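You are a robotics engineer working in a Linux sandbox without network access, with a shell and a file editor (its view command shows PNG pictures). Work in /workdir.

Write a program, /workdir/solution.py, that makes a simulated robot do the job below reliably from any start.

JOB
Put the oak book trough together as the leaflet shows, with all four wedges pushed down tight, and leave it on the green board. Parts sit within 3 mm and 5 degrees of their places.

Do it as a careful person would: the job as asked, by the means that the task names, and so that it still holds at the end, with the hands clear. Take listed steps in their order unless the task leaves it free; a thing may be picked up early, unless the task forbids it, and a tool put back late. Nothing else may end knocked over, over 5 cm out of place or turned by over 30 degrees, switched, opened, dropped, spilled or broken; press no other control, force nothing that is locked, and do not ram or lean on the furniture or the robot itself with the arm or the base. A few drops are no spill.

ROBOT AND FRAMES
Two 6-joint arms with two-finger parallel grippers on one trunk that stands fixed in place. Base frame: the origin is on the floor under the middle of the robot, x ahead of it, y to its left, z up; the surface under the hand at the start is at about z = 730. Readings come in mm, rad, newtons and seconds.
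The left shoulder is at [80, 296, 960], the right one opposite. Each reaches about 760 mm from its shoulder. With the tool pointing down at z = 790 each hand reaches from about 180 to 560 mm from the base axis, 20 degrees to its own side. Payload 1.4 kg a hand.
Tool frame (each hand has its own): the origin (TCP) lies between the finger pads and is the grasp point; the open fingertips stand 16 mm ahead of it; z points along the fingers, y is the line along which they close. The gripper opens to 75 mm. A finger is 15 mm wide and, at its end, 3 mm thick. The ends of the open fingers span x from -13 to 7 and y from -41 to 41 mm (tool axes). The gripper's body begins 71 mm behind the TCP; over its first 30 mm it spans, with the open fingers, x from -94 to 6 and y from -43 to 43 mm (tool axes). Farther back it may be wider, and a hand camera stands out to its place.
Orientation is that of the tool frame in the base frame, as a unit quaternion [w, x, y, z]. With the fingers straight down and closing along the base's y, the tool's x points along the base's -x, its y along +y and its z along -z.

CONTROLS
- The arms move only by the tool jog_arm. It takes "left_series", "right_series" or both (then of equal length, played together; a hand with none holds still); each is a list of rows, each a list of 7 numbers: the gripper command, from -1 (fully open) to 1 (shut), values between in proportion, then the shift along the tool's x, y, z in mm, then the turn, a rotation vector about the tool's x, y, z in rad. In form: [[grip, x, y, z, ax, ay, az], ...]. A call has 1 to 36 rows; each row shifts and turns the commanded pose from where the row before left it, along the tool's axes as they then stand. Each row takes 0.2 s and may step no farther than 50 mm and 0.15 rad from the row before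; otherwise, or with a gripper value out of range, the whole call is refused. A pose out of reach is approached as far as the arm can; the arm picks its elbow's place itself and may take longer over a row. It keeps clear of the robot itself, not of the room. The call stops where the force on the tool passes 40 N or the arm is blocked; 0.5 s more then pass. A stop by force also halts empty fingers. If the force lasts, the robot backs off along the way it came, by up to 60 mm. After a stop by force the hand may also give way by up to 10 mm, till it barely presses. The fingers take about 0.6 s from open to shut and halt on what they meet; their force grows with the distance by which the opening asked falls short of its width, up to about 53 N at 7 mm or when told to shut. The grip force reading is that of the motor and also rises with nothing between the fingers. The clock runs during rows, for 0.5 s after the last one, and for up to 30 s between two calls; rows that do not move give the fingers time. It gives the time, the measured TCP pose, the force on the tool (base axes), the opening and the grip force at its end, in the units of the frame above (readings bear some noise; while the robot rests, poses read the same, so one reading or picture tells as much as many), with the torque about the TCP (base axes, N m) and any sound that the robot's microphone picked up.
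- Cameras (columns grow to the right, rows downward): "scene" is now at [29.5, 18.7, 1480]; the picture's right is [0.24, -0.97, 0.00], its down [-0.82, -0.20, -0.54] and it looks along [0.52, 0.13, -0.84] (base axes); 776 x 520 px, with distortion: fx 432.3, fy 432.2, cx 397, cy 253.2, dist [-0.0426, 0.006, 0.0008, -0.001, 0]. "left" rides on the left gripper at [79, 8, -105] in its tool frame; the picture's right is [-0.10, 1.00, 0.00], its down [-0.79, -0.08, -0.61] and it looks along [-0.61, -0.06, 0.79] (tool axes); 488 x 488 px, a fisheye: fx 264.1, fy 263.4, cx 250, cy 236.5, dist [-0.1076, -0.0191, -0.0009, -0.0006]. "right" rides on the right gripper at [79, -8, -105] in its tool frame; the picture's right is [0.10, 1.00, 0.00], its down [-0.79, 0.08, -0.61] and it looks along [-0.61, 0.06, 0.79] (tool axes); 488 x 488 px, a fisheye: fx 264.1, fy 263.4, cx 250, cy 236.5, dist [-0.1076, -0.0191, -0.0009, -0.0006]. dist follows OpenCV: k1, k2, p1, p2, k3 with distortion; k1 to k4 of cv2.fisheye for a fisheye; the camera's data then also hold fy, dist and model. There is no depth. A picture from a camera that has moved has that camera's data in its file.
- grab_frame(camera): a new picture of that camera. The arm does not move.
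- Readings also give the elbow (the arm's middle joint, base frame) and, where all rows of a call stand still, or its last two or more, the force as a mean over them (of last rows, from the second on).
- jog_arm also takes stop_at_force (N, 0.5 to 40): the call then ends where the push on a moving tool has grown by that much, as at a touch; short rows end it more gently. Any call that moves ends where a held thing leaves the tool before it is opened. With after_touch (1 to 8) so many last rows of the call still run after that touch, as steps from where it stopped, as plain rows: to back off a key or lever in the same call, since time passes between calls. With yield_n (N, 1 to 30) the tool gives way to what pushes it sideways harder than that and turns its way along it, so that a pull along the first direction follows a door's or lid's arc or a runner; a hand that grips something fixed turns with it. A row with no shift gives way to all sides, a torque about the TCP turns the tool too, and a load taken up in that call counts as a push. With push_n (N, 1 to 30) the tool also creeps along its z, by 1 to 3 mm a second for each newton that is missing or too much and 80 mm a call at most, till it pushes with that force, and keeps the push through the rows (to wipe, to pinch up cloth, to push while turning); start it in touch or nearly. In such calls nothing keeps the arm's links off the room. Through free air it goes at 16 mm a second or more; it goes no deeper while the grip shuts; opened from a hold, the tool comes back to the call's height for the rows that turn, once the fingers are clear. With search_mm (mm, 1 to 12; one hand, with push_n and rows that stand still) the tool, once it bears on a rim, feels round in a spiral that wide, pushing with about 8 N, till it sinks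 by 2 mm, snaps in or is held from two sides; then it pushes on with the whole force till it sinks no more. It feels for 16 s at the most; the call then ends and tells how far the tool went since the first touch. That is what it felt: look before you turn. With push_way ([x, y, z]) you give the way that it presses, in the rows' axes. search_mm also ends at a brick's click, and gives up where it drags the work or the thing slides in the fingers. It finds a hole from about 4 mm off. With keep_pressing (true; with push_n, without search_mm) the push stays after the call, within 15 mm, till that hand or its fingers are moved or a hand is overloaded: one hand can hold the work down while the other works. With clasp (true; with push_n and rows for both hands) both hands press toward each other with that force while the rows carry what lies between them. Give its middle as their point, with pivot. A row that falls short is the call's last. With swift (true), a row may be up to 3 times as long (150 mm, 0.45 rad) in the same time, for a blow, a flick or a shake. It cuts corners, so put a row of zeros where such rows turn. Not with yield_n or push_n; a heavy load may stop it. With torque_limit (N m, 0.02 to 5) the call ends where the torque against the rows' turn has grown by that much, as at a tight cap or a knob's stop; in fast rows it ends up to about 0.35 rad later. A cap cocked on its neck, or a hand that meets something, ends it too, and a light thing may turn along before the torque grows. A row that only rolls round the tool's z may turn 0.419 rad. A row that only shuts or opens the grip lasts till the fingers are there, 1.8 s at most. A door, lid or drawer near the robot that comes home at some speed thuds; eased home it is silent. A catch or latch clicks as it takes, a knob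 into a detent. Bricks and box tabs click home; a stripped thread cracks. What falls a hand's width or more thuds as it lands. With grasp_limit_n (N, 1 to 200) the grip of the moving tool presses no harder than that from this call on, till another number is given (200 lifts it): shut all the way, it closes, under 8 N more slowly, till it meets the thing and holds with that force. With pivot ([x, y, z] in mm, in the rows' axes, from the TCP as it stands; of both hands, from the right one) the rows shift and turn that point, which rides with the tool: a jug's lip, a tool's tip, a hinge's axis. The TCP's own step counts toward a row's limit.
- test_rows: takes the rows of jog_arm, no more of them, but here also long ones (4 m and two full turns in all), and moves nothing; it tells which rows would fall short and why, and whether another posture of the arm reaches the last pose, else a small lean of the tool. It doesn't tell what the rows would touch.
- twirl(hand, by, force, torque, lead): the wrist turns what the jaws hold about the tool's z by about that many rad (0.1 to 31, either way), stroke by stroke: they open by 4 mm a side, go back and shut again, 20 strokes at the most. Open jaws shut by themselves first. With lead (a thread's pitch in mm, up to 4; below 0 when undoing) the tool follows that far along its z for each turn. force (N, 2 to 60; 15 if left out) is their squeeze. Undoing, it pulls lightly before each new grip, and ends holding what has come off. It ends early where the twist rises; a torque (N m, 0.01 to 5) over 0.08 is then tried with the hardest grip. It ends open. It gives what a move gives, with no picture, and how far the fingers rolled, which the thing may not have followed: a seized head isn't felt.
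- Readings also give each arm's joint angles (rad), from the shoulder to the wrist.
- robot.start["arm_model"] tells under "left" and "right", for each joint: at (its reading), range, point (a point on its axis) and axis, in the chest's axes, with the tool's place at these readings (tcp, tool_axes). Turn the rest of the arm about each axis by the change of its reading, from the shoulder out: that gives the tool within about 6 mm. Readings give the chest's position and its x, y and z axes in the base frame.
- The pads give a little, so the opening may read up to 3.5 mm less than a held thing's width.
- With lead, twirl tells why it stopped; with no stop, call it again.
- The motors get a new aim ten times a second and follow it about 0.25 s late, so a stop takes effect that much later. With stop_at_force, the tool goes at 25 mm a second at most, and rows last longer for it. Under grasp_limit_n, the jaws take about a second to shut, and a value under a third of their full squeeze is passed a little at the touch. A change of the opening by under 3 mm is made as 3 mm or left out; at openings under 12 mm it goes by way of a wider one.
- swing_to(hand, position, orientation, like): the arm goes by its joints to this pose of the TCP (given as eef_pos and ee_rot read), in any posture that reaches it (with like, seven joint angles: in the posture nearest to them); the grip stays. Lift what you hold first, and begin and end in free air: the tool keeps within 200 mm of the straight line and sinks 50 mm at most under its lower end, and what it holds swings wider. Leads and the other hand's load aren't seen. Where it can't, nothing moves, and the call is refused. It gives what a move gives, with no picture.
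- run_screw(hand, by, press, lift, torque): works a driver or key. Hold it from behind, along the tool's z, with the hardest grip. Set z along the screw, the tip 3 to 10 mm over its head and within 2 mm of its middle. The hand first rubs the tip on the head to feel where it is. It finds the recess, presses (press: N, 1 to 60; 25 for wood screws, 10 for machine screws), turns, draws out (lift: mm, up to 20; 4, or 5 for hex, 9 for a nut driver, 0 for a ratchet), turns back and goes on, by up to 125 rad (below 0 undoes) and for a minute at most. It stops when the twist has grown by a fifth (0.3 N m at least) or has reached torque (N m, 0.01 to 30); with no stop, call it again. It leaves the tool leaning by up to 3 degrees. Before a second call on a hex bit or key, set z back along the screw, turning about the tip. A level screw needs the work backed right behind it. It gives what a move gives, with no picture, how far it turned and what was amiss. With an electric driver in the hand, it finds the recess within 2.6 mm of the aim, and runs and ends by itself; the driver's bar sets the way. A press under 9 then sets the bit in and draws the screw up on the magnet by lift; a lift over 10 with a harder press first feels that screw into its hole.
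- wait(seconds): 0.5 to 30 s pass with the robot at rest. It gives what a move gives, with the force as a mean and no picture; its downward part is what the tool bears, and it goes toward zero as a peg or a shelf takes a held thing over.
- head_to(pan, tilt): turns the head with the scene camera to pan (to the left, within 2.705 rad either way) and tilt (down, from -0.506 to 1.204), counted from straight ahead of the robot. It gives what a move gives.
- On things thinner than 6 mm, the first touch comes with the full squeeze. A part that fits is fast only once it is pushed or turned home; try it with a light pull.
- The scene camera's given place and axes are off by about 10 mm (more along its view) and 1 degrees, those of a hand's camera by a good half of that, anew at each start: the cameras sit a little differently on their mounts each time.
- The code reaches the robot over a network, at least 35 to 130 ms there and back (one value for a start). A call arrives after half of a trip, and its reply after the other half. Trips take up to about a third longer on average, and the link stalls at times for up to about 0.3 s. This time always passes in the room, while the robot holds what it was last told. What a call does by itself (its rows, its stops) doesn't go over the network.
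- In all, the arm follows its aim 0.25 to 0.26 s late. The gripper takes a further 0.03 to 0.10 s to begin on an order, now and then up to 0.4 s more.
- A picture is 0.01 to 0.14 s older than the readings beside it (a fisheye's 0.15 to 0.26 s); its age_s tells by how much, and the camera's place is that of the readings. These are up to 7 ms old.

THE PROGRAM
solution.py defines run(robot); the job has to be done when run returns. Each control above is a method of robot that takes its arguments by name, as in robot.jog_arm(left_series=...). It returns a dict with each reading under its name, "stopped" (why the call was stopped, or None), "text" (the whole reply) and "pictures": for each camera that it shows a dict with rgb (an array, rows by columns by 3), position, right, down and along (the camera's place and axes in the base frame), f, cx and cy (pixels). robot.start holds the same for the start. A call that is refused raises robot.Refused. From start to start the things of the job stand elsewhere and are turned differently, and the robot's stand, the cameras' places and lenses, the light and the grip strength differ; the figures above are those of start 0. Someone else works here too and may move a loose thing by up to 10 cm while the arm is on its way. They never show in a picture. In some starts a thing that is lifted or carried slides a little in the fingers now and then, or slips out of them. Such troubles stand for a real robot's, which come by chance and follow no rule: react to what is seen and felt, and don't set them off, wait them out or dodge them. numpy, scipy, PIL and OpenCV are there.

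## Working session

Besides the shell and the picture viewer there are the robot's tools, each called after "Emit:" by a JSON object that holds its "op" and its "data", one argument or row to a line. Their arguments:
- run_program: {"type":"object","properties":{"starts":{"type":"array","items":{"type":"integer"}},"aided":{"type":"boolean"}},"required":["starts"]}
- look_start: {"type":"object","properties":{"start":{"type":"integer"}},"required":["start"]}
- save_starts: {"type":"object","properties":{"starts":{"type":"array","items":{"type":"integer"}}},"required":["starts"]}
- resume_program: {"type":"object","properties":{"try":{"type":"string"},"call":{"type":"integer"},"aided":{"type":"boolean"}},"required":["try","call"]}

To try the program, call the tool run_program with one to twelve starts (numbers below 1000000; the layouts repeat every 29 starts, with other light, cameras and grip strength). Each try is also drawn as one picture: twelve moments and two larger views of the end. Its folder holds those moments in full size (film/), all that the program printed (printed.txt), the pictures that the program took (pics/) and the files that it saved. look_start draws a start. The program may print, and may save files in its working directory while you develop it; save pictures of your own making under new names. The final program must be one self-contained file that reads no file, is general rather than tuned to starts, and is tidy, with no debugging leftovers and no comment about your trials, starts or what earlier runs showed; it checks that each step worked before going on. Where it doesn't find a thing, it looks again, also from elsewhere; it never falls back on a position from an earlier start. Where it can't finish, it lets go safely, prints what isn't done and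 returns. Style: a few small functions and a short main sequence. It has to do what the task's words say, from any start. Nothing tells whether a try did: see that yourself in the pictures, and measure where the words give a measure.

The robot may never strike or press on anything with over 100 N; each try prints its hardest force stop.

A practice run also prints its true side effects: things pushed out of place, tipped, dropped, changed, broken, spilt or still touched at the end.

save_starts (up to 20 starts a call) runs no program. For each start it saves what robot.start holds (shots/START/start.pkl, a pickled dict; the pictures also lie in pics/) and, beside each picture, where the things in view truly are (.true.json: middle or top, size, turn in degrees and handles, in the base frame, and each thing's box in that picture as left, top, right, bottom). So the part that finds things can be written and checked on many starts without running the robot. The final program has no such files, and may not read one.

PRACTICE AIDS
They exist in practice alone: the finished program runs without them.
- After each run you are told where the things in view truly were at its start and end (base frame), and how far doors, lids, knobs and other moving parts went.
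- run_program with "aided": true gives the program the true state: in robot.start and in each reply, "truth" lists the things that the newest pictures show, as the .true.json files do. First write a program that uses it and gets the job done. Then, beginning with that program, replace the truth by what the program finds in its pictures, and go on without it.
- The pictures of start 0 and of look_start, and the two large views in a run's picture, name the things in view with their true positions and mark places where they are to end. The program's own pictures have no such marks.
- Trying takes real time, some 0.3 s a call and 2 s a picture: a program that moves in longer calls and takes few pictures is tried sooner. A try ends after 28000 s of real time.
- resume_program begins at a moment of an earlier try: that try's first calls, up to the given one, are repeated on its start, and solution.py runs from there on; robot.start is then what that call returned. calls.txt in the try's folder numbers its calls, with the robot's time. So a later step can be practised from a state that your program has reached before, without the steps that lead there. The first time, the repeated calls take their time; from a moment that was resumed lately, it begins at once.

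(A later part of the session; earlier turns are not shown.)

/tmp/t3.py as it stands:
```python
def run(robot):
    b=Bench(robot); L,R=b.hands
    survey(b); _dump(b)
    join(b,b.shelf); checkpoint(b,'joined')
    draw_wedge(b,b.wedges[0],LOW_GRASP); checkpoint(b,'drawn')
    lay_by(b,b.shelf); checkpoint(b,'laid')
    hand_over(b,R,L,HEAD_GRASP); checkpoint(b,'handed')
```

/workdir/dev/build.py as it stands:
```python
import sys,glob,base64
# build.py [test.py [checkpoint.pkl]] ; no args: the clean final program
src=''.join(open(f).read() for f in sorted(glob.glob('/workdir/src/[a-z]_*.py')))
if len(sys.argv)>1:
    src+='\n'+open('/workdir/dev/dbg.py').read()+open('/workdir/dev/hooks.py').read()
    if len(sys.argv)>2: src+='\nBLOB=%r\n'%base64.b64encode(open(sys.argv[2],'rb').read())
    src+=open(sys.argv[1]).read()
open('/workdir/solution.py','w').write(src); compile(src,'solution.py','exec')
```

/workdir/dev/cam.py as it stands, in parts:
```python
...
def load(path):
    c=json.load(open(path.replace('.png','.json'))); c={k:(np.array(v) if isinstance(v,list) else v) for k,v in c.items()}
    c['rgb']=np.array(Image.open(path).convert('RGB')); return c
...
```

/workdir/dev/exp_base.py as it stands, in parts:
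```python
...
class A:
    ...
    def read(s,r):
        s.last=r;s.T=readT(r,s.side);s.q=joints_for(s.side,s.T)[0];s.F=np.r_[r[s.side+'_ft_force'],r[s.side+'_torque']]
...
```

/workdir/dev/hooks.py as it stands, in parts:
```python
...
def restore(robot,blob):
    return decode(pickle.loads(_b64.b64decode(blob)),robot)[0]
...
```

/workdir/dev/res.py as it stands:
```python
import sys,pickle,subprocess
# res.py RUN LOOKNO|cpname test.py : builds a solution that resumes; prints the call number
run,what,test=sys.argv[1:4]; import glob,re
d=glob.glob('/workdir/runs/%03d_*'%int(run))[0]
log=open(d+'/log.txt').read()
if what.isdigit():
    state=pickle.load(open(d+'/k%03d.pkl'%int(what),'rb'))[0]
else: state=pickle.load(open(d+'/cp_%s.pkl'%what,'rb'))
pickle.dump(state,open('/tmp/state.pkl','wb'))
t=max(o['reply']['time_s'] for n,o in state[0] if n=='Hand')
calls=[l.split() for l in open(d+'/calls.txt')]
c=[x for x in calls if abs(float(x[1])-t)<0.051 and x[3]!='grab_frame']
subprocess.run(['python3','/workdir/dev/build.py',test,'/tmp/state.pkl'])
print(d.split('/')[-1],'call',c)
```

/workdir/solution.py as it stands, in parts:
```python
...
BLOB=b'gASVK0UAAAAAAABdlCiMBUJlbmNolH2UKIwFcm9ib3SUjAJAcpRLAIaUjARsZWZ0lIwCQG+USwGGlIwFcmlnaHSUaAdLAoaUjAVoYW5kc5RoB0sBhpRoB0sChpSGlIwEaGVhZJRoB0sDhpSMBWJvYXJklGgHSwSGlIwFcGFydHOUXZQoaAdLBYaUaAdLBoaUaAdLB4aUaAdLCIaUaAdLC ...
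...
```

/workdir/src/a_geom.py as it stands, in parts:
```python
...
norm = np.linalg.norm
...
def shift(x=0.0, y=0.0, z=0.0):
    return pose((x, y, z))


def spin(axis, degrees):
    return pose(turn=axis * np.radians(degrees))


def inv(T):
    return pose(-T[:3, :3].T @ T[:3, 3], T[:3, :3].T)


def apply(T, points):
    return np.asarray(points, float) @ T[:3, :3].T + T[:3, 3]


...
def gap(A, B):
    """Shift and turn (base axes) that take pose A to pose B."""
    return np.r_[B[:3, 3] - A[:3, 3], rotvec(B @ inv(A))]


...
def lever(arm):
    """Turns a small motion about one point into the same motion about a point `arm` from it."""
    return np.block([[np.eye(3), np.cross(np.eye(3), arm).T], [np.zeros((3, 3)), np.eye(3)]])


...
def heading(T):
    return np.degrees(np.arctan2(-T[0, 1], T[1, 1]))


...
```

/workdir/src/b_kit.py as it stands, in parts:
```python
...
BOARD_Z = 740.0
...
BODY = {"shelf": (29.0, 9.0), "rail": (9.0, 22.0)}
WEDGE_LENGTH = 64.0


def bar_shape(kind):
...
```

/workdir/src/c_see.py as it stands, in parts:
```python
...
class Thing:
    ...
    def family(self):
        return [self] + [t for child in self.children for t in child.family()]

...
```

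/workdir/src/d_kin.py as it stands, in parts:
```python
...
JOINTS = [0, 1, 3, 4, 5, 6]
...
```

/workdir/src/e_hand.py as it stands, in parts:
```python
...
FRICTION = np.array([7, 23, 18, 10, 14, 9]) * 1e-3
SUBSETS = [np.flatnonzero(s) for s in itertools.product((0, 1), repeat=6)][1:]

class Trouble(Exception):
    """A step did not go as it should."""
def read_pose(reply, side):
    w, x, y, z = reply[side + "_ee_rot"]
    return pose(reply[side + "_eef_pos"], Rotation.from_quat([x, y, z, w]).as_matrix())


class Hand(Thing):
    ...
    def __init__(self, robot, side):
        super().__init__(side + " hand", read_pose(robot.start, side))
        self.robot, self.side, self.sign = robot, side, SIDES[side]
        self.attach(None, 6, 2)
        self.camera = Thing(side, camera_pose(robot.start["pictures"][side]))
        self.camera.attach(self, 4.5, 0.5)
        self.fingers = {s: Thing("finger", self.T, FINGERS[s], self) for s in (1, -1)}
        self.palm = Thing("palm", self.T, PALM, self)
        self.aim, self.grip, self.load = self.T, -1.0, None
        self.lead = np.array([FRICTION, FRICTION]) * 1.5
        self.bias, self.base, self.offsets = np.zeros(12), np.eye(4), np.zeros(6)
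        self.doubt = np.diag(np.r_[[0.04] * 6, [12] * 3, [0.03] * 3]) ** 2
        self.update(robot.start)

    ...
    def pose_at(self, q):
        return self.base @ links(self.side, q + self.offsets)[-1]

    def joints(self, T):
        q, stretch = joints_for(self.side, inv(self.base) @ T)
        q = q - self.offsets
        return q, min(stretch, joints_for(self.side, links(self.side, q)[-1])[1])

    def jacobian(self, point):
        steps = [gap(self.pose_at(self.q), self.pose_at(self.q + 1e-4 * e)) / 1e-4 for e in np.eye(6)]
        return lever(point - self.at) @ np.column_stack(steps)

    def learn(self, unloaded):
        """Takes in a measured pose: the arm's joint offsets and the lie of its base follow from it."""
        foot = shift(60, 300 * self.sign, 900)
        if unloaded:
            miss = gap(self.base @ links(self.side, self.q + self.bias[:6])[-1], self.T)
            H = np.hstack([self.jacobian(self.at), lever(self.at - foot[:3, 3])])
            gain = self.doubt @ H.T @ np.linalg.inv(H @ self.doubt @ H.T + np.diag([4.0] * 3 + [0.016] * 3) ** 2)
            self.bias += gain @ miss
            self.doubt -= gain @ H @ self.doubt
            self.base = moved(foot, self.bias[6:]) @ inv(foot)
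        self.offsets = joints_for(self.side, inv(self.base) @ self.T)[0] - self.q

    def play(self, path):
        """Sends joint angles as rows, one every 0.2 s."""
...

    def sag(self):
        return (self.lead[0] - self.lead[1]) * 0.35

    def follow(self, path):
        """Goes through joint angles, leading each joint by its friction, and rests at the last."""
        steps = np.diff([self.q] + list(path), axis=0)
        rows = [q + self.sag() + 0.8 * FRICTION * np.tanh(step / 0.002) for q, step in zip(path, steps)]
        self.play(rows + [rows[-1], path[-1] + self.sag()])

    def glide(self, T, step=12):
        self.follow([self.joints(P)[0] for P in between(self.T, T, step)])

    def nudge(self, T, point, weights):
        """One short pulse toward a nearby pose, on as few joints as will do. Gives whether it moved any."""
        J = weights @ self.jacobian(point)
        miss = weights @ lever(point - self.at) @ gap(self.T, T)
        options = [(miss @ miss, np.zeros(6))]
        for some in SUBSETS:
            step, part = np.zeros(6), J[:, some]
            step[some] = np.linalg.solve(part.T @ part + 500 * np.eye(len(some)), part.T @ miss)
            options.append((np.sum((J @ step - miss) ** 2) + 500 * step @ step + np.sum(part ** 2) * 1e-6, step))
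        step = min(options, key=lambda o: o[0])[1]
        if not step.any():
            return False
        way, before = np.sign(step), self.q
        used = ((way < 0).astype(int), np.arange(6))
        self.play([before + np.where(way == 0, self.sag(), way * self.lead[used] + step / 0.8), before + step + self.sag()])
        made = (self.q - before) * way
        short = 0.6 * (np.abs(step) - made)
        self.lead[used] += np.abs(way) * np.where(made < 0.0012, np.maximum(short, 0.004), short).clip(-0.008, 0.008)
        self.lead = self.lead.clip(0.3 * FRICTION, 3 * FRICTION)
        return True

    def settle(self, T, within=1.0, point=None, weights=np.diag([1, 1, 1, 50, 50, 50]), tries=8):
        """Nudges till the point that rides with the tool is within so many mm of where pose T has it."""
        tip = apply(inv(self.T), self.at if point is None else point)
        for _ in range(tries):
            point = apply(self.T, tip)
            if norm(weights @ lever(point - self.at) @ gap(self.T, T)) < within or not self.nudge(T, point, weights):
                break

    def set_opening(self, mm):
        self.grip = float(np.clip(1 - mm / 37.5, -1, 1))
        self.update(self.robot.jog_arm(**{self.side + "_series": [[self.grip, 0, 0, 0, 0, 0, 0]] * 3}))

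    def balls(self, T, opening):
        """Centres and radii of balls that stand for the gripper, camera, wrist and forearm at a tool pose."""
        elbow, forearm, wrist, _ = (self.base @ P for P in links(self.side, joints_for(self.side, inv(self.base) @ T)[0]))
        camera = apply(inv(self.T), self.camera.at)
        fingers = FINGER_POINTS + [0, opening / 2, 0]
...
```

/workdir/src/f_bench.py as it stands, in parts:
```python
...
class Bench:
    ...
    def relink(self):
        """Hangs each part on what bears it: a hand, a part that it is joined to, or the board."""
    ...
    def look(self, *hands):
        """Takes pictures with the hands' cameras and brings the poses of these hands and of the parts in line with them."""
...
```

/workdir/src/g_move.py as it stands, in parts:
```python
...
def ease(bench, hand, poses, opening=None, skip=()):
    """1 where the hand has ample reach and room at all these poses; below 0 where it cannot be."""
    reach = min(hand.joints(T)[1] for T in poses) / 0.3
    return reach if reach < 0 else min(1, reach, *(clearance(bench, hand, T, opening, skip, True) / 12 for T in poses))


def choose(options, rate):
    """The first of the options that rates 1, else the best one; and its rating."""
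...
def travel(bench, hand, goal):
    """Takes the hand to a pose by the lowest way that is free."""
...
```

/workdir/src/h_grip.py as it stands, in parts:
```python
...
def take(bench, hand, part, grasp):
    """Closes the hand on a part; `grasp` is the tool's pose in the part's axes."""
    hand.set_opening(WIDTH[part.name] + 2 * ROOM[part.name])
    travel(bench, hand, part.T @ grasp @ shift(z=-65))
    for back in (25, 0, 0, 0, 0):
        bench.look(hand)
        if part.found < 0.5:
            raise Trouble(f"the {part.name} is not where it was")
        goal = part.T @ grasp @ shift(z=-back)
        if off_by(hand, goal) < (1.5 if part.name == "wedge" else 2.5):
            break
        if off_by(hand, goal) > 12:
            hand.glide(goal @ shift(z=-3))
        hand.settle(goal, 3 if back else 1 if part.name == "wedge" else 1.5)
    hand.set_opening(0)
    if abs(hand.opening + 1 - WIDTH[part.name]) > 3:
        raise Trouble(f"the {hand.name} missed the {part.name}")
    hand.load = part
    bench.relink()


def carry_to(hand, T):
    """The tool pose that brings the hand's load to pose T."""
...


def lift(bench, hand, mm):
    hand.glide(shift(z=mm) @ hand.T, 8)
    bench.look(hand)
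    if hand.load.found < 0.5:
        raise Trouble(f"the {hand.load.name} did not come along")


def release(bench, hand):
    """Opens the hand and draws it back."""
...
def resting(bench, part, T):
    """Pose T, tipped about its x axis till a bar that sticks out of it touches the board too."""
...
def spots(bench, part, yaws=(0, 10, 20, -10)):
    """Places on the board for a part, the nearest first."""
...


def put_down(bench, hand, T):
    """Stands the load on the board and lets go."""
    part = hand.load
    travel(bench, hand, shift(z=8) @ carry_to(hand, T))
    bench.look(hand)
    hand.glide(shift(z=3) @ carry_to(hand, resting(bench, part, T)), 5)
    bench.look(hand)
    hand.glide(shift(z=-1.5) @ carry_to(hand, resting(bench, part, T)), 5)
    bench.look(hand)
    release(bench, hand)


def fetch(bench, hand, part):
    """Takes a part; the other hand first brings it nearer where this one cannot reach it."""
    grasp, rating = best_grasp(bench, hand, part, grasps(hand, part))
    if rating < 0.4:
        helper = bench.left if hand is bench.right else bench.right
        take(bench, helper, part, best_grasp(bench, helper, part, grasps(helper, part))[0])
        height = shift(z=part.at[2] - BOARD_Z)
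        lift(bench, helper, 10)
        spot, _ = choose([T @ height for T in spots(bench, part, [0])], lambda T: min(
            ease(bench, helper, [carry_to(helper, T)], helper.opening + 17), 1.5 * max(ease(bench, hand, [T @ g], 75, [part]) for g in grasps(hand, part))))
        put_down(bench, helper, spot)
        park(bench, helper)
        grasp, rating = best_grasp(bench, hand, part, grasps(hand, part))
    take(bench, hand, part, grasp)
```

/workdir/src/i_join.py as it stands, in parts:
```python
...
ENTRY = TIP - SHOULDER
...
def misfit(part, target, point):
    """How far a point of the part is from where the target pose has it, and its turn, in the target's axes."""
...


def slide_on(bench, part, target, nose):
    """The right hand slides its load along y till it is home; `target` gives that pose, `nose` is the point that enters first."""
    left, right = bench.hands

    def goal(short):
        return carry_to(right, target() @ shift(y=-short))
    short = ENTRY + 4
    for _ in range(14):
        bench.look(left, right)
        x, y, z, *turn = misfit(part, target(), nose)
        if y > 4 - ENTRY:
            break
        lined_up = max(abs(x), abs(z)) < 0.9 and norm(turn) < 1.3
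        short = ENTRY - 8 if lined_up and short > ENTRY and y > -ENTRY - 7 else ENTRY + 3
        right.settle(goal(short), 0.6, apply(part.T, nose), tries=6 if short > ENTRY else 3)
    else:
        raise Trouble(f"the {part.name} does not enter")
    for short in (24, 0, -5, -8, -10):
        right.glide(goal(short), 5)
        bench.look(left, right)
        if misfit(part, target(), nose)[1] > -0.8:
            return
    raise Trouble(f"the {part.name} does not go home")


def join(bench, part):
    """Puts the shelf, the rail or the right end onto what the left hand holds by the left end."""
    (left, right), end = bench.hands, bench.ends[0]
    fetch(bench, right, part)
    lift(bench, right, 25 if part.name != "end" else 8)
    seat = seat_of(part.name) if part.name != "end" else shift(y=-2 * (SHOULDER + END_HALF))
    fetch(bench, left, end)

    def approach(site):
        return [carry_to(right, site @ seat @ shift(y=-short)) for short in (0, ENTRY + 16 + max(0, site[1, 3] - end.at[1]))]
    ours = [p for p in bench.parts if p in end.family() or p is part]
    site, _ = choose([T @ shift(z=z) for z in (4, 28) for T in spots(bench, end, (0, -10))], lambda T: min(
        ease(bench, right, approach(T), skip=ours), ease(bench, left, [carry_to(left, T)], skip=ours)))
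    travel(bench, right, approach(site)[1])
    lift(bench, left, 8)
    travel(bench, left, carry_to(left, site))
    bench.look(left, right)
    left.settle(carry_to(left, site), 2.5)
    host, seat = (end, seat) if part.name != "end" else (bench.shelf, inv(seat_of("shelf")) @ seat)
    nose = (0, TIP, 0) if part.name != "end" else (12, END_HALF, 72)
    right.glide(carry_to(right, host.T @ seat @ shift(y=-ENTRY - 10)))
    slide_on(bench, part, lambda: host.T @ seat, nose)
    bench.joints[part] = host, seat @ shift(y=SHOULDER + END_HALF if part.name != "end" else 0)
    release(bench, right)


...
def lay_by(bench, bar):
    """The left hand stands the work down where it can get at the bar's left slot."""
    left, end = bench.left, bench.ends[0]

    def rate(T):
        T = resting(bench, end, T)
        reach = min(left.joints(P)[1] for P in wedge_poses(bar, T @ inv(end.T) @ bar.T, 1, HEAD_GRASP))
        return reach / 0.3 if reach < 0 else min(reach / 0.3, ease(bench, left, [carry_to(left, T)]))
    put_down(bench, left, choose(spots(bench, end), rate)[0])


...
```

```bash
cd /workdir; cat $(ls -d runs/* | tail -1)/log.txt
```

```text
s [ 1.  1. -1. -1.  1.  1.]
a excursion [  9.1   4.  -29.5  -3.3   0.3   6.2] mean [  7.8  11.8 -22.6 -19.1  -0.8   7.9] std [3.53 2.86 8.42 6.04 1.83 3.33]
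   step 4: [ 4.   3.8  1.1 -2.8  1.   4.6]
   step 4: [ 5.6  2.5 -2.7 -3.7  4.8  7.2]
   step 4: [ 1.8  2.6 -2.1 -1.2 -1.8  0.9]
b excursion [  6.5   2.6 -19.6 -12.8   2.3   6.4] mean [  7.4  12.4 -26.2 -17.3  -0.    7.1] std [0.9  3.04 3.71 3.68 1.78 2.34]
   step 4: [ 5.5  6.3 -1.4 -6.2  3.2  6.7]
   step 4: [ 4.2  2.6 -4.  -1.2  1.7  4.6]
   step 4: [ 2.3  8.7 -8.7  0.5  3.1  1.4]
c excursion [ 25.9  23.6 -52.7 -19.7   6.9  19.2] mean [  5.6  14.2 -23.3 -17.8   3.1   9.2] std [3.24 4.2  8.31 6.24 1.73 4.34]
   step 4: [ 0.6  5.3  2.5 -7.3  3.7  4.1]
   step 4: [ 3.   4.6 -4.1  1.1  3.1  6.3]
   step 4: [ 7.7  5.9 -2.6 -7.8 12.6  3.2]
d excursion [ 34.9  14.7 -37.3 -18.3  16.8  23.3] mean [  6.6  16.1 -26.4 -19.9   1.5   7.3] std [1.18 3.49 3.   3.2  1.87 2.  ]
   step 4: [ 0.9  4.6 -8.6 -0.   2.6  4.6]
   step 4: [ 8.4  3.3 -4.4  3.2 10.6  3.8]
   step 4: [  3.3   3.9  -1.2 -12.4   5.7  12.5]
```

```bash
cd /workdir; cat > /tmp/t4.py <<'EOF'
def run(robot):
    b=restore(robot,BLOB); L,R=b.hands
    R.glide(shift(0,-25,20)@R.T); b.look(L,R)
    q0=R.q.copy(); T0=b.shelf.T; nose=(0,164,0)
    s=np.sign(R.joints(shift(y=10)@R.T)[0]-R.joints(R.T)[0]); log('s',s)
    def rep(tag,q):
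        ja=np.array(R.reply['right_joint angles'])[JOINTS]; rd=apply(inv(Tr)@read_pose(R.reply,'right')@inv(R.T)@b.shelf.T,nose)-nose
        b.look(L,R); log(tag,'e',((q-R.q)*1e3).round(1),'eja',((q-ja)*1e3).round(1),'read',rd,'seen',apply(inv(T0)@b.shelf.T,nose)-nose,R.reply['right_ee_rot'])
    Tr=read_pose(R.reply,'right')@inv(R.T)@b.shelf.T
    for name,extra,n in (('b',.012,3),('d',.012,8)):
        for k in range(5):
            q=q0+s*FRICTION; back=q-s*(2*FRICTION+extra)
            R.play([back]*2+list(np.linspace(back,q,n+1)[1:])+[q]); rep(name,q)
        for k in range(4):
            q=q+s*.003; R.play([q]*2); rep(' +3',q)
EOF
python3 dev/res.py 17 10 /tmp/t4.py
```

```text
017_start4 call [['42', '71.8', 's', 'jog_arm']]
```

Emit:
{"op": "resume_program", "data": {
  "try": "017_start4",
  "call": 42,
  "aided": true
}}

```text
start 4: the program ran to its end; ended at 114 s after 57 calls; force stops 0; side effects: trough shelf is still touched; trough end0 is still touched; picture: runs/019_start4/film.png
truly, at the start (base frame, mm): green board top [444.0, -24.0, 740.0], turned -90.0 degrees; trough shelf middle [479.0, -24.0, 749.0], turned -90.0 degrees; trough rail middle [339.0, -24.0, 762.0], turned -90.0 degrees; trough end middle [475.0, 221.0, 808.0], turned -90.0 degrees; dark wedge middle [384.0, -359.0, 777.0], turned -90.0 degrees; dark wedge middle [424.0, -359.0, 777.0], turned -90.0 degrees; trough end middle [474.0, -269.0, 808.0], turned -90.0 degrees; dark wedge middle [464.0, -359.0, 777.0], turned -90.0 degrees; dark wedge middle [504.0, -359.0, 777.0], turned -90.0 degrees; wedge block middle [444.0, -359.0, 755.0], turned -90.0 degrees; split spindle middle [564.0, -635.0, 812.0], turned -90.0 degrees; turned knob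 middle [575.0, -712.0, 923.0], turned -90.0 degrees; split spindle middle [616.0, -635.0, 812.0], turned 10.0 degrees; spindle middle [575.0, -760.0, 826.0], turned -90.0 degrees; spindle block middle [590.0, -635.0, 741.0], turned -90.0 degrees; top rail middle [575.0, -830.0, 896.0], turned -90.0 degrees
truly, at the end (base frame, mm): green board top [444.0, -24.0, 740.0], turned -90.0 degrees; trough shelf middle [443.0, -4.0, 773.0], turned -91.0 degrees; trough rail middle [339.0, -24.0, 762.0], turned -90.0 degrees; trough end middle [473.0, 215.0, 809.0], turned -90.0 degrees; trough end middle [474.0, -269.0, 808.0], turned -90.0 degrees; book trough parts board middle [444.0, -24.0, 735.0], turned -90.0 degrees; book trough leaflet middle [749.0, 7.0, 863.0], turned -85.0 degrees; wedge block middle [444.0, -359.0, 755.0], turned -90.0 degrees
```

```bash
cd /workdir; grep -v "  look" $(ls -d runs/* | tail -1)/log.txt
```

```text
s [ 1.  1. -1. -1.  1.  1.]
b e [  7.8  14.9 -26.6 -12.7  -0.5   6. ] eja [  9.1  14.  -27.  -14.7  -0.3   7.1] read [ -1.43  -5.   -10.84] seen [ 0.19 -6.15 -8.96] [0.255, -0.658, 0.667, 0.239]
b e [  3.4  14.4 -23.7 -23.4  -0.9   8.9] eja [  3.1  14.  -23.  -23.7  -1.3   8.1] read [ -5.14  -4.18 -11.96] seen [ -2.66  -4.59 -10.12] [0.251, -0.66, 0.666, 0.24]
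b e [  4.2  13.2 -25.6 -17.9  -4.7   8.3] eja [  5.1  14.  -25.  -18.7  -3.3   8.1] read [ -3.74  -4.85 -13.25] seen [ -1.96  -5.75 -11.06] [0.252, -0.66, 0.667, 0.238]
b e [  8.9  14.9 -28.5 -15.6  -3.1   7.7] eja [  9.1  14.  -27.  -18.7  -3.3   7.1] read [ -1.92  -6.51 -12.68] seen [ -0.05  -7.9  -10.86] [0.253, -0.658, 0.668, 0.238]
b e [  8.9   6.9 -19.5 -19.2  -1.5   8.1] eja [  9.1   6.  -20.  -19.7  -1.3   8.1] read [ -1.27  -5.76 -13.95] seen [  0.44  -6.31 -12.11] [0.252, -0.658, 0.668, 0.239]
 +3 e [  7.5   9.3 -20.2 -21.4   1.5   5.9] eja [  8.1   9.  -19.  -22.7   1.7   8.1] read [ -1.96  -3.61 -13.2 ] seen [ -0.12  -4.62 -11.18] [0.252, -0.658, 0.668, 0.24]
 +3 e [ 10.    9.  -17.2 -24.6   4.6   7.6] eja [  9.1   8.  -17.  -24.7   4.7   9.1] read [ -0.73  -2.59 -12.95] seen [  1.39  -3.3  -11.15] [0.253, -0.658, 0.668, 0.24]
 +3 e [  7.8  11.2 -18.2 -25.6  -0.2   7.7] eja [  7.1  11.  -18.  -27.7  -1.3   9.1] read [ -0.62  -1.17 -14.07] seen [  0.91  -2.46 -12.44] [0.253, -0.659, 0.668, 0.237]
 +3 e [ 10.6   9.8 -15.5 -29.7   2.8  10.5] eja [ 10.1  11.  -16.  -28.7   1.7   8.1] read [  0.27  -0.58 -14.6 ] seen [  2.43  -1.44 -12.57] [0.253, -0.659, 0.668, 0.237]
d e [ 10.9   3.6 -18.3 -28.1   3.   11.1] eja [ 10.1   4.  -18.  -28.7   1.7  10.1] read [ -3.34  -7.02 -15.73] seen [ -2.16  -7.59 -14.13] [0.248, -0.658, 0.669, 0.242]
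d e [  8.8   9.4 -16.8 -28.9  -0.9   7.9] eja [  9.1   9.  -18.  -26.7   1.7   8.1] read [ -2.1   -6.04 -13.05] seen [ -0.62  -6.85 -10.67] [0.25, -0.658, 0.669, 0.24]
d e [  8.8   9.8 -22.4 -24.2   1.6   8.9] eja [  9.1   9.  -22.  -25.7   1.7  10.1] read [ -3.47  -6.15 -13.55] seen [ -2.38  -6.99 -11.84] [0.25, -0.658, 0.668, 0.241]
d e [  6.   10.2 -29.2 -12.6  -1.7   2.3] eja [  5.1   9.  -25.  -18.7  -1.3   3.1] read [ -3.47  -5.5  -14.78] seen [ -2.26  -5.91 -13.6 ] [0.251, -0.657, 0.669, 0.24]
d e [  8.1  11.9 -24.5 -22.8   0.7   4.9] eja [  7.1  11.  -25.  -23.7  -0.3   7.1] read [ -3.57  -6.05 -13.43] seen [ -2.48  -7.04 -11.79] [0.25, -0.657, 0.669, 0.241]
 +3 e [ 10.5  14.2 -25.4 -26.9   3.5   7.3] eja [ 10.1  14.  -26.  -24.7   2.7   8.1] read [ -3.37  -5.66 -13.25] seen [ -2.62  -6.83 -11.2 ] [0.25, -0.657, 0.669, 0.241]
 +3 e [  8.4  13.  -21.1 -27.3   2.8   4.2] eja [  9.1  13.  -21.  -27.7   4.7   7.1] read [ -2.19  -2.95 -13.04] seen [ -1.24  -4.12 -10.66] [0.251, -0.657, 0.669, 0.24]
 +3 e [ 11.3   7.9 -12.7 -31.6   8.6   7.4] eja [ 11.1   9.  -15.  -28.7   5.7   7.1] read [ -0.32  -1.29 -12.83] seen [  0.83  -2.24 -10.93] [0.252, -0.657, 0.668, 0.241]
 +3 e [  6.    9.  -14.2 -28.7  -0.    3. ] eja [  5.1   9.  -13.  -30.7  -0.3   5.1] read [ -0.21   1.07 -14.97] seen [  0.3   -0.44 -13.22] [0.252, -0.658, 0.669, 0.237]
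```

```bash
cd /workdir; python3 - <<'EOF'
s=open('src/e_hand.py').read()
s=s.replace('''    def sag(self):
        return (self.lead[0] - self.lead[1]) * 0.35
''','''    def droop(self, q):
        """How far the aim has to lie from these joint angles to bear the load; where it stands on the board, only to keep it upright."""
        if not self.load:
            return np.zeros(6)
        T = self.pose_at(q)
        loads = [(apply(T @ inv(self.T) @ p.T, p.shape.corners.mean(0)), WEIGHT[p.name]) for p in self.load.family()]
        if self.standing:
            loads.append(((T @ inv(self.T) @ self.load.T)[:3, 3], -1 - sum(w for _, w in loads)))
        J = self.jacobian(T[:3, 3], q)
        return sum(weight * (lever(point - T[:3, 3]) @ J)[2] for point, weight in loads) / STIFFNESS

    def sag(self, q):
        return (self.lead[0] - self.lead[1]) * 0.35 + self.droop(q)
''')
s=s.replace('''    def jacobian(self, point):
        steps = [gap(self.pose_at(self.q), self.pose_at(self.q + 1e-4 * e)) / 1e-4 for e in np.eye(6)]
        return lever(point - self.at) @ np.column_stack(steps)''','''    def jacobian(self, point, q):
        T = self.pose_at(q)
        return lever(point - T[:3, 3]) @ np.column_stack([gap(T, self.pose_at(q + 1e-4 * e)) / 1e-4 for e in np.eye(6)])''')
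s=s.replace("self.jacobian(self.at)","self.jacobian(self.at, self.q)").replace("self.jacobian(point)","self.jacobian(point, self.q)")
s=s.replace("q + self.sag() + 0.8","q + self.sag(q) + 0.8").replace("path[-1] + self.sag()","path[-1] + self.sag(path[-1])")
s=s.replace("self.play([before + np.where(way == 0, self.sag(), way * self.lead[used] + step / 0.8), before + step + self.sag()])",
"self.play([before + np.where(way == 0, self.sag(before), self.droop(before) + way * self.lead[used] + step / 0.8), before + step + self.sag(before)])")
s=s.replace("self.aim, self.grip, self.load = self.T, -1.0, None","self.aim, self.grip, self.load, self.standing = self.T, -1.0, None, False")
s=s.replace("SUBSETS =","STIFFNESS = np.array([80, 80, 80, 10, 10, 10]) * 1e3\nSUBSETS =")
open('src/e_hand.py','w').write(s)
s=open('src/b_kit.py').read()
s=s.replace("WEDGE_LENGTH = 64.0\n","WEDGE_LENGTH = 64.0\nWEIGHT = {\"shelf\": 2.0, \"rail\": 1.5, \"end\": 1.8, \"block\": 1.1, \"wedge\": 0.05}\n")
open('src/b_kit.py','w').write(s)
EOF
cat > /tmp/t4.py <<'EOF'
def run(robot):
    b=restore(robot,BLOB); L,R=b.hands; L.standing=R.standing=False
    R.lead=np.array([FRICTION,FRICTION])*1.5; L.lead=R.lead.copy()
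    R.glide(shift(0,-45,40)@R.T); L.glide(shift(0,20,30)@L.T)
    rng=np.random.default_rng(0); out=[]
    for h in (R,L):
      q0=h.q.copy(); log(h.droop(q0)*1e3)
      for rows in (1,2):
        for k in range(60):
            way=np.where(np.abs(h.q-q0)>.015,np.sign(q0-h.q),rng.choice([-1,1],6))*(rng.random(6)<.7)
            amp=way*(FRICTION*rng.uniform(.6,1.8,6)+rng.uniform(0,.012,6)); q=h.q; d=h.droop(q)
            h.play([q+d+amp]*rows+[q+d+way*np.maximum(0,np.abs(amp)-1.4*FRICTION)*.8]); out.append([h.sign,rows,*amp,*(h.q-q)])
    np.save('pulses.npy',out)
EOF
python3 dev/res.py 17 10 /tmp/t4.py
```

```text
017_start4 call [['42', '71.8', 's', 'jog_arm']]
```

Emit:
{"op": "resume_program", "data": {
  "try": "017_start4",
  "call": 42,
  "aided": true
}}

```text
start 4: the program ran to its end; ended at 334 s after 242 calls; force stops 0; side effects: trough shelf is still touched; trough end0 is still touched; picture: runs/020_start4/film.png
truly, at the start (base frame, mm): green board top [444.0, -24.0, 740.0], turned -90.0 degrees; trough shelf middle [479.0, -24.0, 749.0], turned -90.0 degrees; trough rail middle [339.0, -24.0, 762.0], turned -90.0 degrees; trough end middle [475.0, 221.0, 808.0], turned -90.0 degrees; dark wedge middle [384.0, -359.0, 777.0], turned -90.0 degrees; dark wedge middle [424.0, -359.0, 777.0], turned -90.0 degrees; trough end middle [474.0, -269.0, 808.0], turned -90.0 degrees; dark wedge middle [464.0, -359.0, 777.0], turned -90.0 degrees; dark wedge middle [504.0, -359.0, 777.0], turned -90.0 degrees; wedge block middle [444.0, -359.0, 755.0], turned -90.0 degrees; split spindle middle [564.0, -635.0, 812.0], turned -90.0 degrees; turned knob middle [575.0, -712.0, 923.0], turned -90.0 degrees; split spindle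 middle [616.0, -635.0, 812.0], turned 10.0 degrees; spindle middle [575.0, -760.0, 826.0], turned -90.0 degrees; spindle block middle [590.0, -635.0, 741.0], turned -90.0 degrees; top rail middle [575.0, -830.0, 896.0], turned -90.0 degrees
truly, at the end (base frame, mm): green board top [444.0, -24.0, 740.0], turned -90.0 degrees; trough shelf middle [450.0, -21.0, 814.0], turned -90.0 degrees; trough rail middle [339.0, -24.0, 762.0], turned -90.0 degrees; trough end middle [471.0, 235.0, 841.0], turned -89.0 degrees; dark wedge middle [384.0, -359.0, 777.0], turned -90.0 degrees; dark wedge middle [424.0, -359.0, 777.0], turned -90.0 degrees; trough end middle [474.0, -269.0, 808.0], turned -90.0 degrees; dark wedge middle [464.0, -359.0, 777.0], turned -90.0 degrees; dark wedge middle [504.0, -359.0, 777.0], turned -90.0 degrees; book trough parts board middle [444.0, -24.0, 735.0], turned -90.0 degrees; book trough leaflet middle [749.0, 7.0, 863.0], turned -85.0 degrees; wedge block middle [444.0, -359.0, 755.0], turned -90.0 degrees
```

```bash
cd /workdir; d=$(ls -d runs/* | tail -1); cat $d/log.txt; cat > /tmp/p.py <<EOF
import numpy as np,cv2
D=np.load('$d/pulses.npy'); im=np.full((4*260,6*260,3),255,np.uint8)
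for r,(s,n) in enumerate(((-1,1),(-1,2),(1,1),(1,2))):
    d=D[(D[:,0]==s)&(D[:,1]==n)]
    for j in range(6):
        o=np.array([j*260+130,r*260+130])
        for g in range(-50,51,10):
            cv2.line(im,tuple(o+[int(g*2.4),-125]),tuple(o+[int(g*2.4),125]),(0,0,0) if g==0 else (220,220,220))
        for g in range(-30,31,10): cv2.line(im,tuple(o+[-125,g*4]),tuple(o+[125,g*4]),(0,0,0) if g==0 else (220,220,220))
        for a,m in zip(d[:,2+j],d[:,8+j]): cv2.circle(im,tuple(o+[int(a*2400),-int(m*4000)]),2,(0,0,255),-1)
        cv2.putText(im,'%s rows%d j%d'%('RL'[s>0],n,j+1),tuple(o+[-120,-110]),0,.5,(255,0,0))
cv2.imwrite('/tmp/a.png',im)
EOF
python3 /tmp/p.py
```

```text
[ -0.15 -10.75  -6.91 -12.62 -16.05   0.21]
[ -0.08  -9.22  -7.68 -21.43   2.05   0.02]
```

View /tmp/a.png

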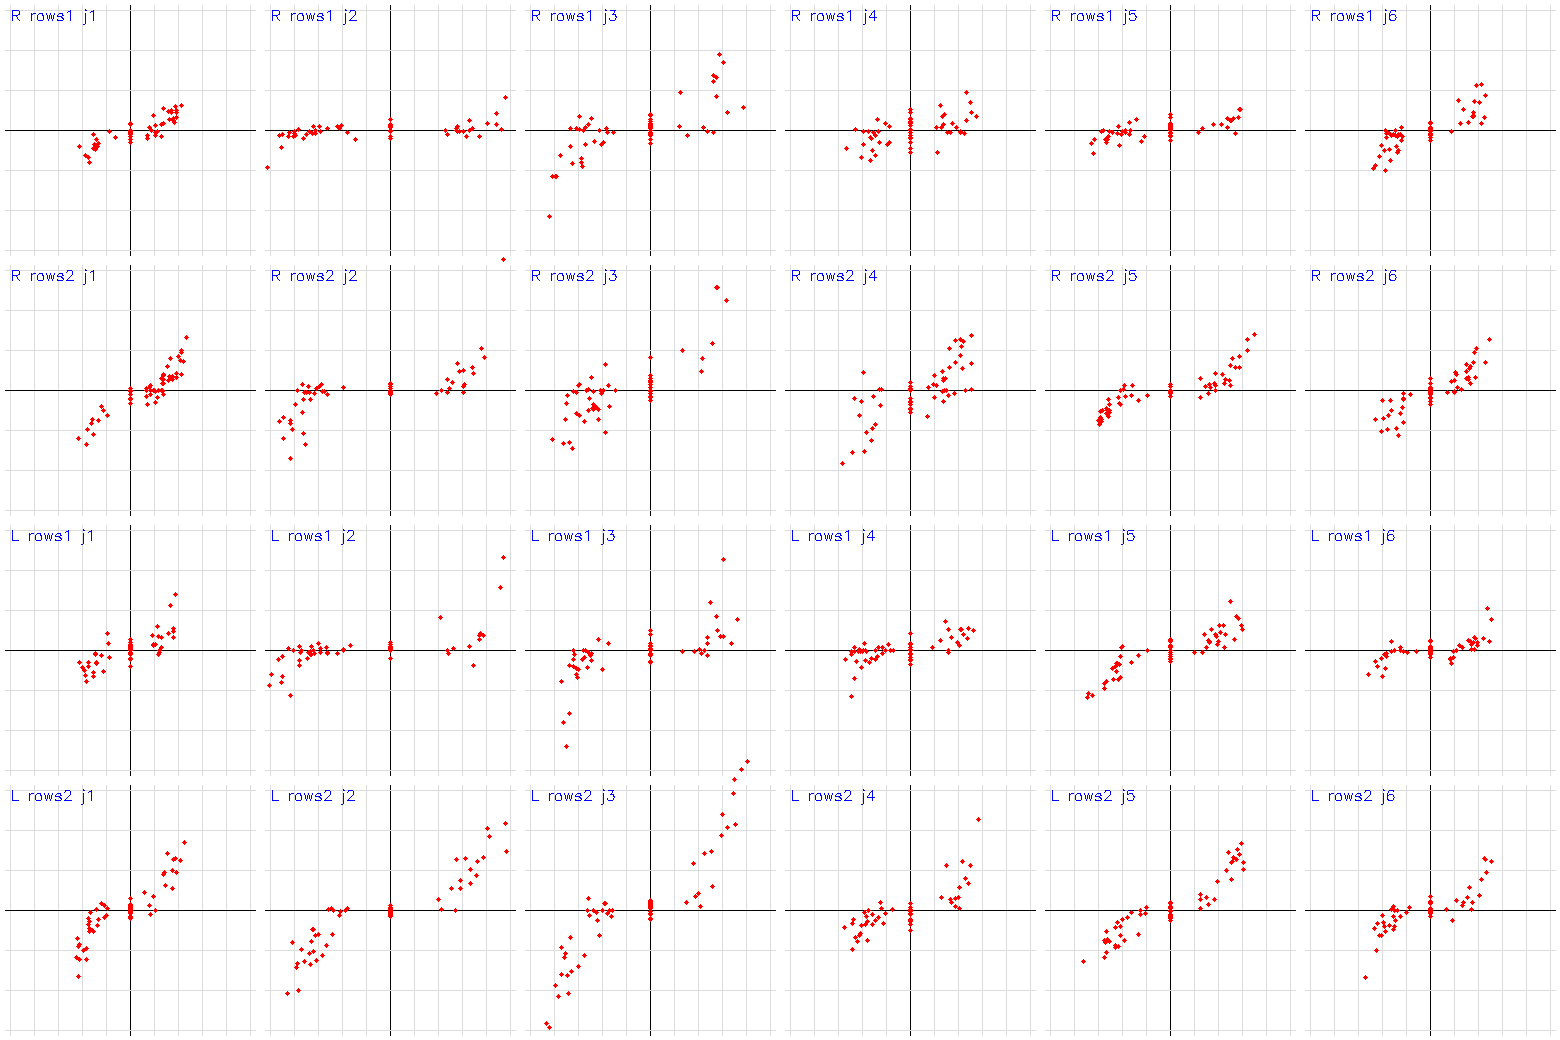

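```bash
cd /workdir; python3 - <<'EOF'
s=open('src/e_hand.py').read()
old=s[s.index('    def nudge('):s.index('    def set_opening')]
new='''    def nudge(self, T, point, weights):
        """One short pulse toward a nearby pose, on the joints that do it most surely. Gives whether it moved any."""
        J = weights @ self.jacobian(point, self.q)
        miss = weights @ lever(point - self.at) @ gap(self.T, T)
        doubt = 0.1 * np.sum(J ** 2, axis=0)
        options = [(miss @ miss, np.zeros(6))]
        for some in SUBSETS:
            step, part = np.zeros(6), J[:, some]
            step[some] = np.linalg.solve(part.T @ part + np.diag(doubt[some]), part.T @ miss)
            options.append((np.sum((J @ step - miss) ** 2) + doubt @ step ** 2 + np.sum((part * JITTER[some]) ** 2), step))
        step = min(options, key=lambda o: o[0])[1] * 1.1
        if not step.any():
            return False
        way, before = np.sign(step), self.q
        used = ((way < 0).astype(int), np.arange(6))
        pulse = self.droop(before) + way * self.lead[used] + step + step.clip(-0.008, 0.008)
        self.play([before + np.where(way == 0, self.sag(before), pulse), before + step + self.sag(before)])
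        made = (self.q - before) * way
        short = 0.7 * (np.abs(step) - made)
        self.lead[used] += np.abs(way) * np.where(made < 0.001, np.maximum(short, 0.002), short).clip(-0.008, 0.008)
        self.lead = self.lead.clip(0.3 * FRICTION, 2.5 * FRICTION)
        return True

    def settle(self, T, within=1.0, point=None, axis=None, turn=50, tries=8):
        """Nudges till the point that rides with the tool is within so many mm of where pose T has it.

        A miss along the given axis counts little; a turn of one radian counts as `turn` mm."""
        tip = apply(inv(self.T), self.at if point is None else point)
        weights = np.diag([1.0] * 3 + [turn] * 3)
        if axis is not None:
            weights[:3, :3] -= 0.7 * np.outer(axis, axis)
        for _ in range(tries):
            point = apply(self.T, tip)
            if norm(weights @ lever(point - self.at) @ gap(self.T, T)) < within or not self.nudge(T, point, weights):
                break

'''
s=s.replace(old,new)
s=s.replace("STIFFNESS =","JITTER = np.array([1.2, 3, 3.5, 1.7, 1.3, 1.5]) * 1e-3\nSTIFFNESS =")
s=s.replace("np.array([FRICTION, FRICTION]) * 1.5","np.array([FRICTION, FRICTION]) * 1.15")
open('src/e_hand.py','w').write(s)

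s=open('src/i_join.py').read()
old=s[s.index('def slide_on('):s.index('def join(')]
new='''def line_up(bench, hand, target, nose, axis, within, eyes):
    """Brings the nose of the hand's load to where `target()` has it, exactly across the axis and roughly along it."""
    part = hand.load
    for _ in range(6):
        bench.look(*eyes)
        miss = misfit(part, target(), nose)
        if (np.abs(miss) < within).all():
            break
        if norm(miss[:3]) > 7:
            hand.glide(carry_to(hand, target()), 4)
        hand.settle(carry_to(hand, target()), 0.8 * min(within), apply(part.T, nose), part.T[:3, :3] @ axis, turn=25)


def slide_on(bench, part, target, nose):
    """The right hand slides its load along y till it is home; `target` gives that pose, `nose` is the point that enters first."""
    right = bench.right

    def advance(short, aside=(0, 0)):
        right.glide(carry_to(right, target() @ shift(aside[0], -short, aside[1])), 2.5 if short > 30 else 5)
        bench.look(*bench.hands)
        return misfit(part, target(), nose)
    for attempt in range(9):
        if attempt % 3 == 0:
            line_up(bench, right, lambda: target() @ shift(y=-ENTRY - 3), nose, Y, (0.9, 2.5, 0.9, 1.5, 1.5, 1.5), bench.hands)
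        miss = advance(ENTRY - 13, -miss[[0, 2]].clip(-2, 2) if attempt % 3 else (0, 0))
        if miss[1] > 4 - ENTRY:
            break
        if attempt % 3 == 2:
            advance(ENTRY + 6)
    else:
        raise Trouble(f"the {part.name} does not enter")
    for short in (20, -3, -7, -10, -10):
        if advance(short)[1] > -0.8:
            return
    raise Trouble(f"the {part.name} does not go home")


'''
s=s.replace(old,new)
old=s[s.index('    site, _ = choose([T @ shift(z=z)'):s.index('    host, seat = (end, seat)')]
new='''    site, _ = choose(spots(bench, end, (0, -10)), lambda T: min(
        ease(bench, right, approach(T), skip=ours), ease(bench, left, [carry_to(left, T)], skip=ours)))
    travel(bench, right, approach(site)[1])
    lift(bench, left, 8)
    stand(bench, left, site @ spin(X, -1 if part.name == "end" else 0))
'''
s=s.replace(old,new)
s=s.replace("    right.glide(carry_to(right, host.T @ seat @ shift(y=-ENTRY - 10)))\n","    bench.look(left, right)\n    right.glide(carry_to(right, host.T @ seat @ shift(y=-ENTRY - 8)))\n")
s=s.replace('''    put_down(bench, left, choose(spots(bench, end), rate)[0])''','''    put_down(bench, left, choose([flat(end.T)] + spots(bench, end), rate)[0])''')
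open('src/i_join.py','w').write(s)

s=open('src/h_grip.py').read()
old=s[s.index('def put_down('):s.index('def fetch(')]
new='''def flat(T):
    return shift(*T[:2, 3], BOARD_Z) @ spin(Z, heading(T))


def stand(bench, hand, T):
    """Sets the load on the board at pose T and keeps hold of it."""
    if not hand.standing or norm(hand.load.at - T[:3, 3]) > 5:
        hand.standing = False
        travel(bench, hand, shift(z=7) @ carry_to(hand, T))
        bench.look(hand)
        hand.glide(shift(z=1) @ carry_to(hand, T), 3)
        hand.standing = True
    hand.glide(carry_to(hand, T), 3)
    bench.look(hand)


def put_down(bench, hand, T):
    stand(bench, hand, T)
    if bench.shelf in hand.load.family()[1:]:
        stand(bench, hand, resting(bench, hand.load, flat(hand.load.T)))
    release(bench, hand)


'''
s=s.replace(old,new)
s=s.replace('''def lift(bench, hand, mm):
''','''def lift(bench, hand, mm):
    hand.standing = False
''')
s=s.replace('''    hand.load = part
    bench.relink()''','''    hand.load, hand.standing = part, True
    bench.relink()''')
open('src/h_grip.py','w').write(s)
EOF
python3 dev/build.py /tmp/t3.py
```

```text
(no output)
```

Emit:
{"op": "run_program", "data": {
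  "starts": [4],
  "aided": true
}}

```text
start 4: the program ran to its end; ended at 220 s after 184 calls; force stops 0; side effects: trough wedge00 is still touched; picture: runs/021_start4/film.png
truly, at the start (base frame, mm): green board top [444.0, -24.0, 740.0], turned -90.0 degrees; trough shelf middle [479.0, -24.0, 749.0], turned -90.0 degrees; trough rail middle [339.0, -24.0, 762.0], turned -90.0 degrees; trough end middle [475.0, 221.0, 808.0], turned -90.0 degrees; dark wedge middle [384.0, -359.0, 777.0], turned -90.0 degrees; dark wedge middle [424.0, -359.0, 777.0], turned -90.0 degrees; trough end middle [474.0, -269.0, 808.0], turned -90.0 degrees; dark wedge middle [464.0, -359.0, 777.0], turned -90.0 degrees; dark wedge middle [504.0, -359.0, 777.0], turned -90.0 degrees; wedge block middle [444.0, -359.0, 755.0], turned -90.0 degrees; split spindle middle [564.0, -635.0, 812.0], turned -90.0 degrees; turned knob middle [575.0, -712.0, 923.0], turned -90.0 degrees; split spindle middle [616.0, -635.0, 812.0], turned 10.0 degrees; spindle middle [575.0, -760.0, 826.0], turned -90.0 degrees; spindle block middle [590.0, -635.0, 741.0], turned -90.0 degrees; top rail middle [575.0, -830.0, 896.0], turned -90.0 degrees
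truly, at the end (base frame, mm): green board top [444.0, -24.0, 740.0], turned -90.0 degrees; trough shelf middle [451.0, 76.0, 767.0], turned -91.0 degrees; trough rail middle [339.0, -24.0, 762.0], turned -90.0 degrees; trough end middle [474.0, 193.0, 809.0], turned -91.0 degrees; dark wedge middle [365.0, -125.0, 842.0], turned -89.0 degrees; trough end middle [474.0, -269.0, 808.0], turned -90.0 degrees; dark wedge middle [464.0, -359.0, 777.0], turned -90.0 degrees; dark wedge middle [504.0, -359.0, 777.0], turned -90.0 degrees; book trough parts board middle [444.0, -24.0, 735.0], turned -90.0 degrees; wedge block middle [444.0, -359.0, 755.0], turned -90.0 degrees; book trough leaflet middle [749.0, 7.0, 863.0], turned -85.0 degrees
```

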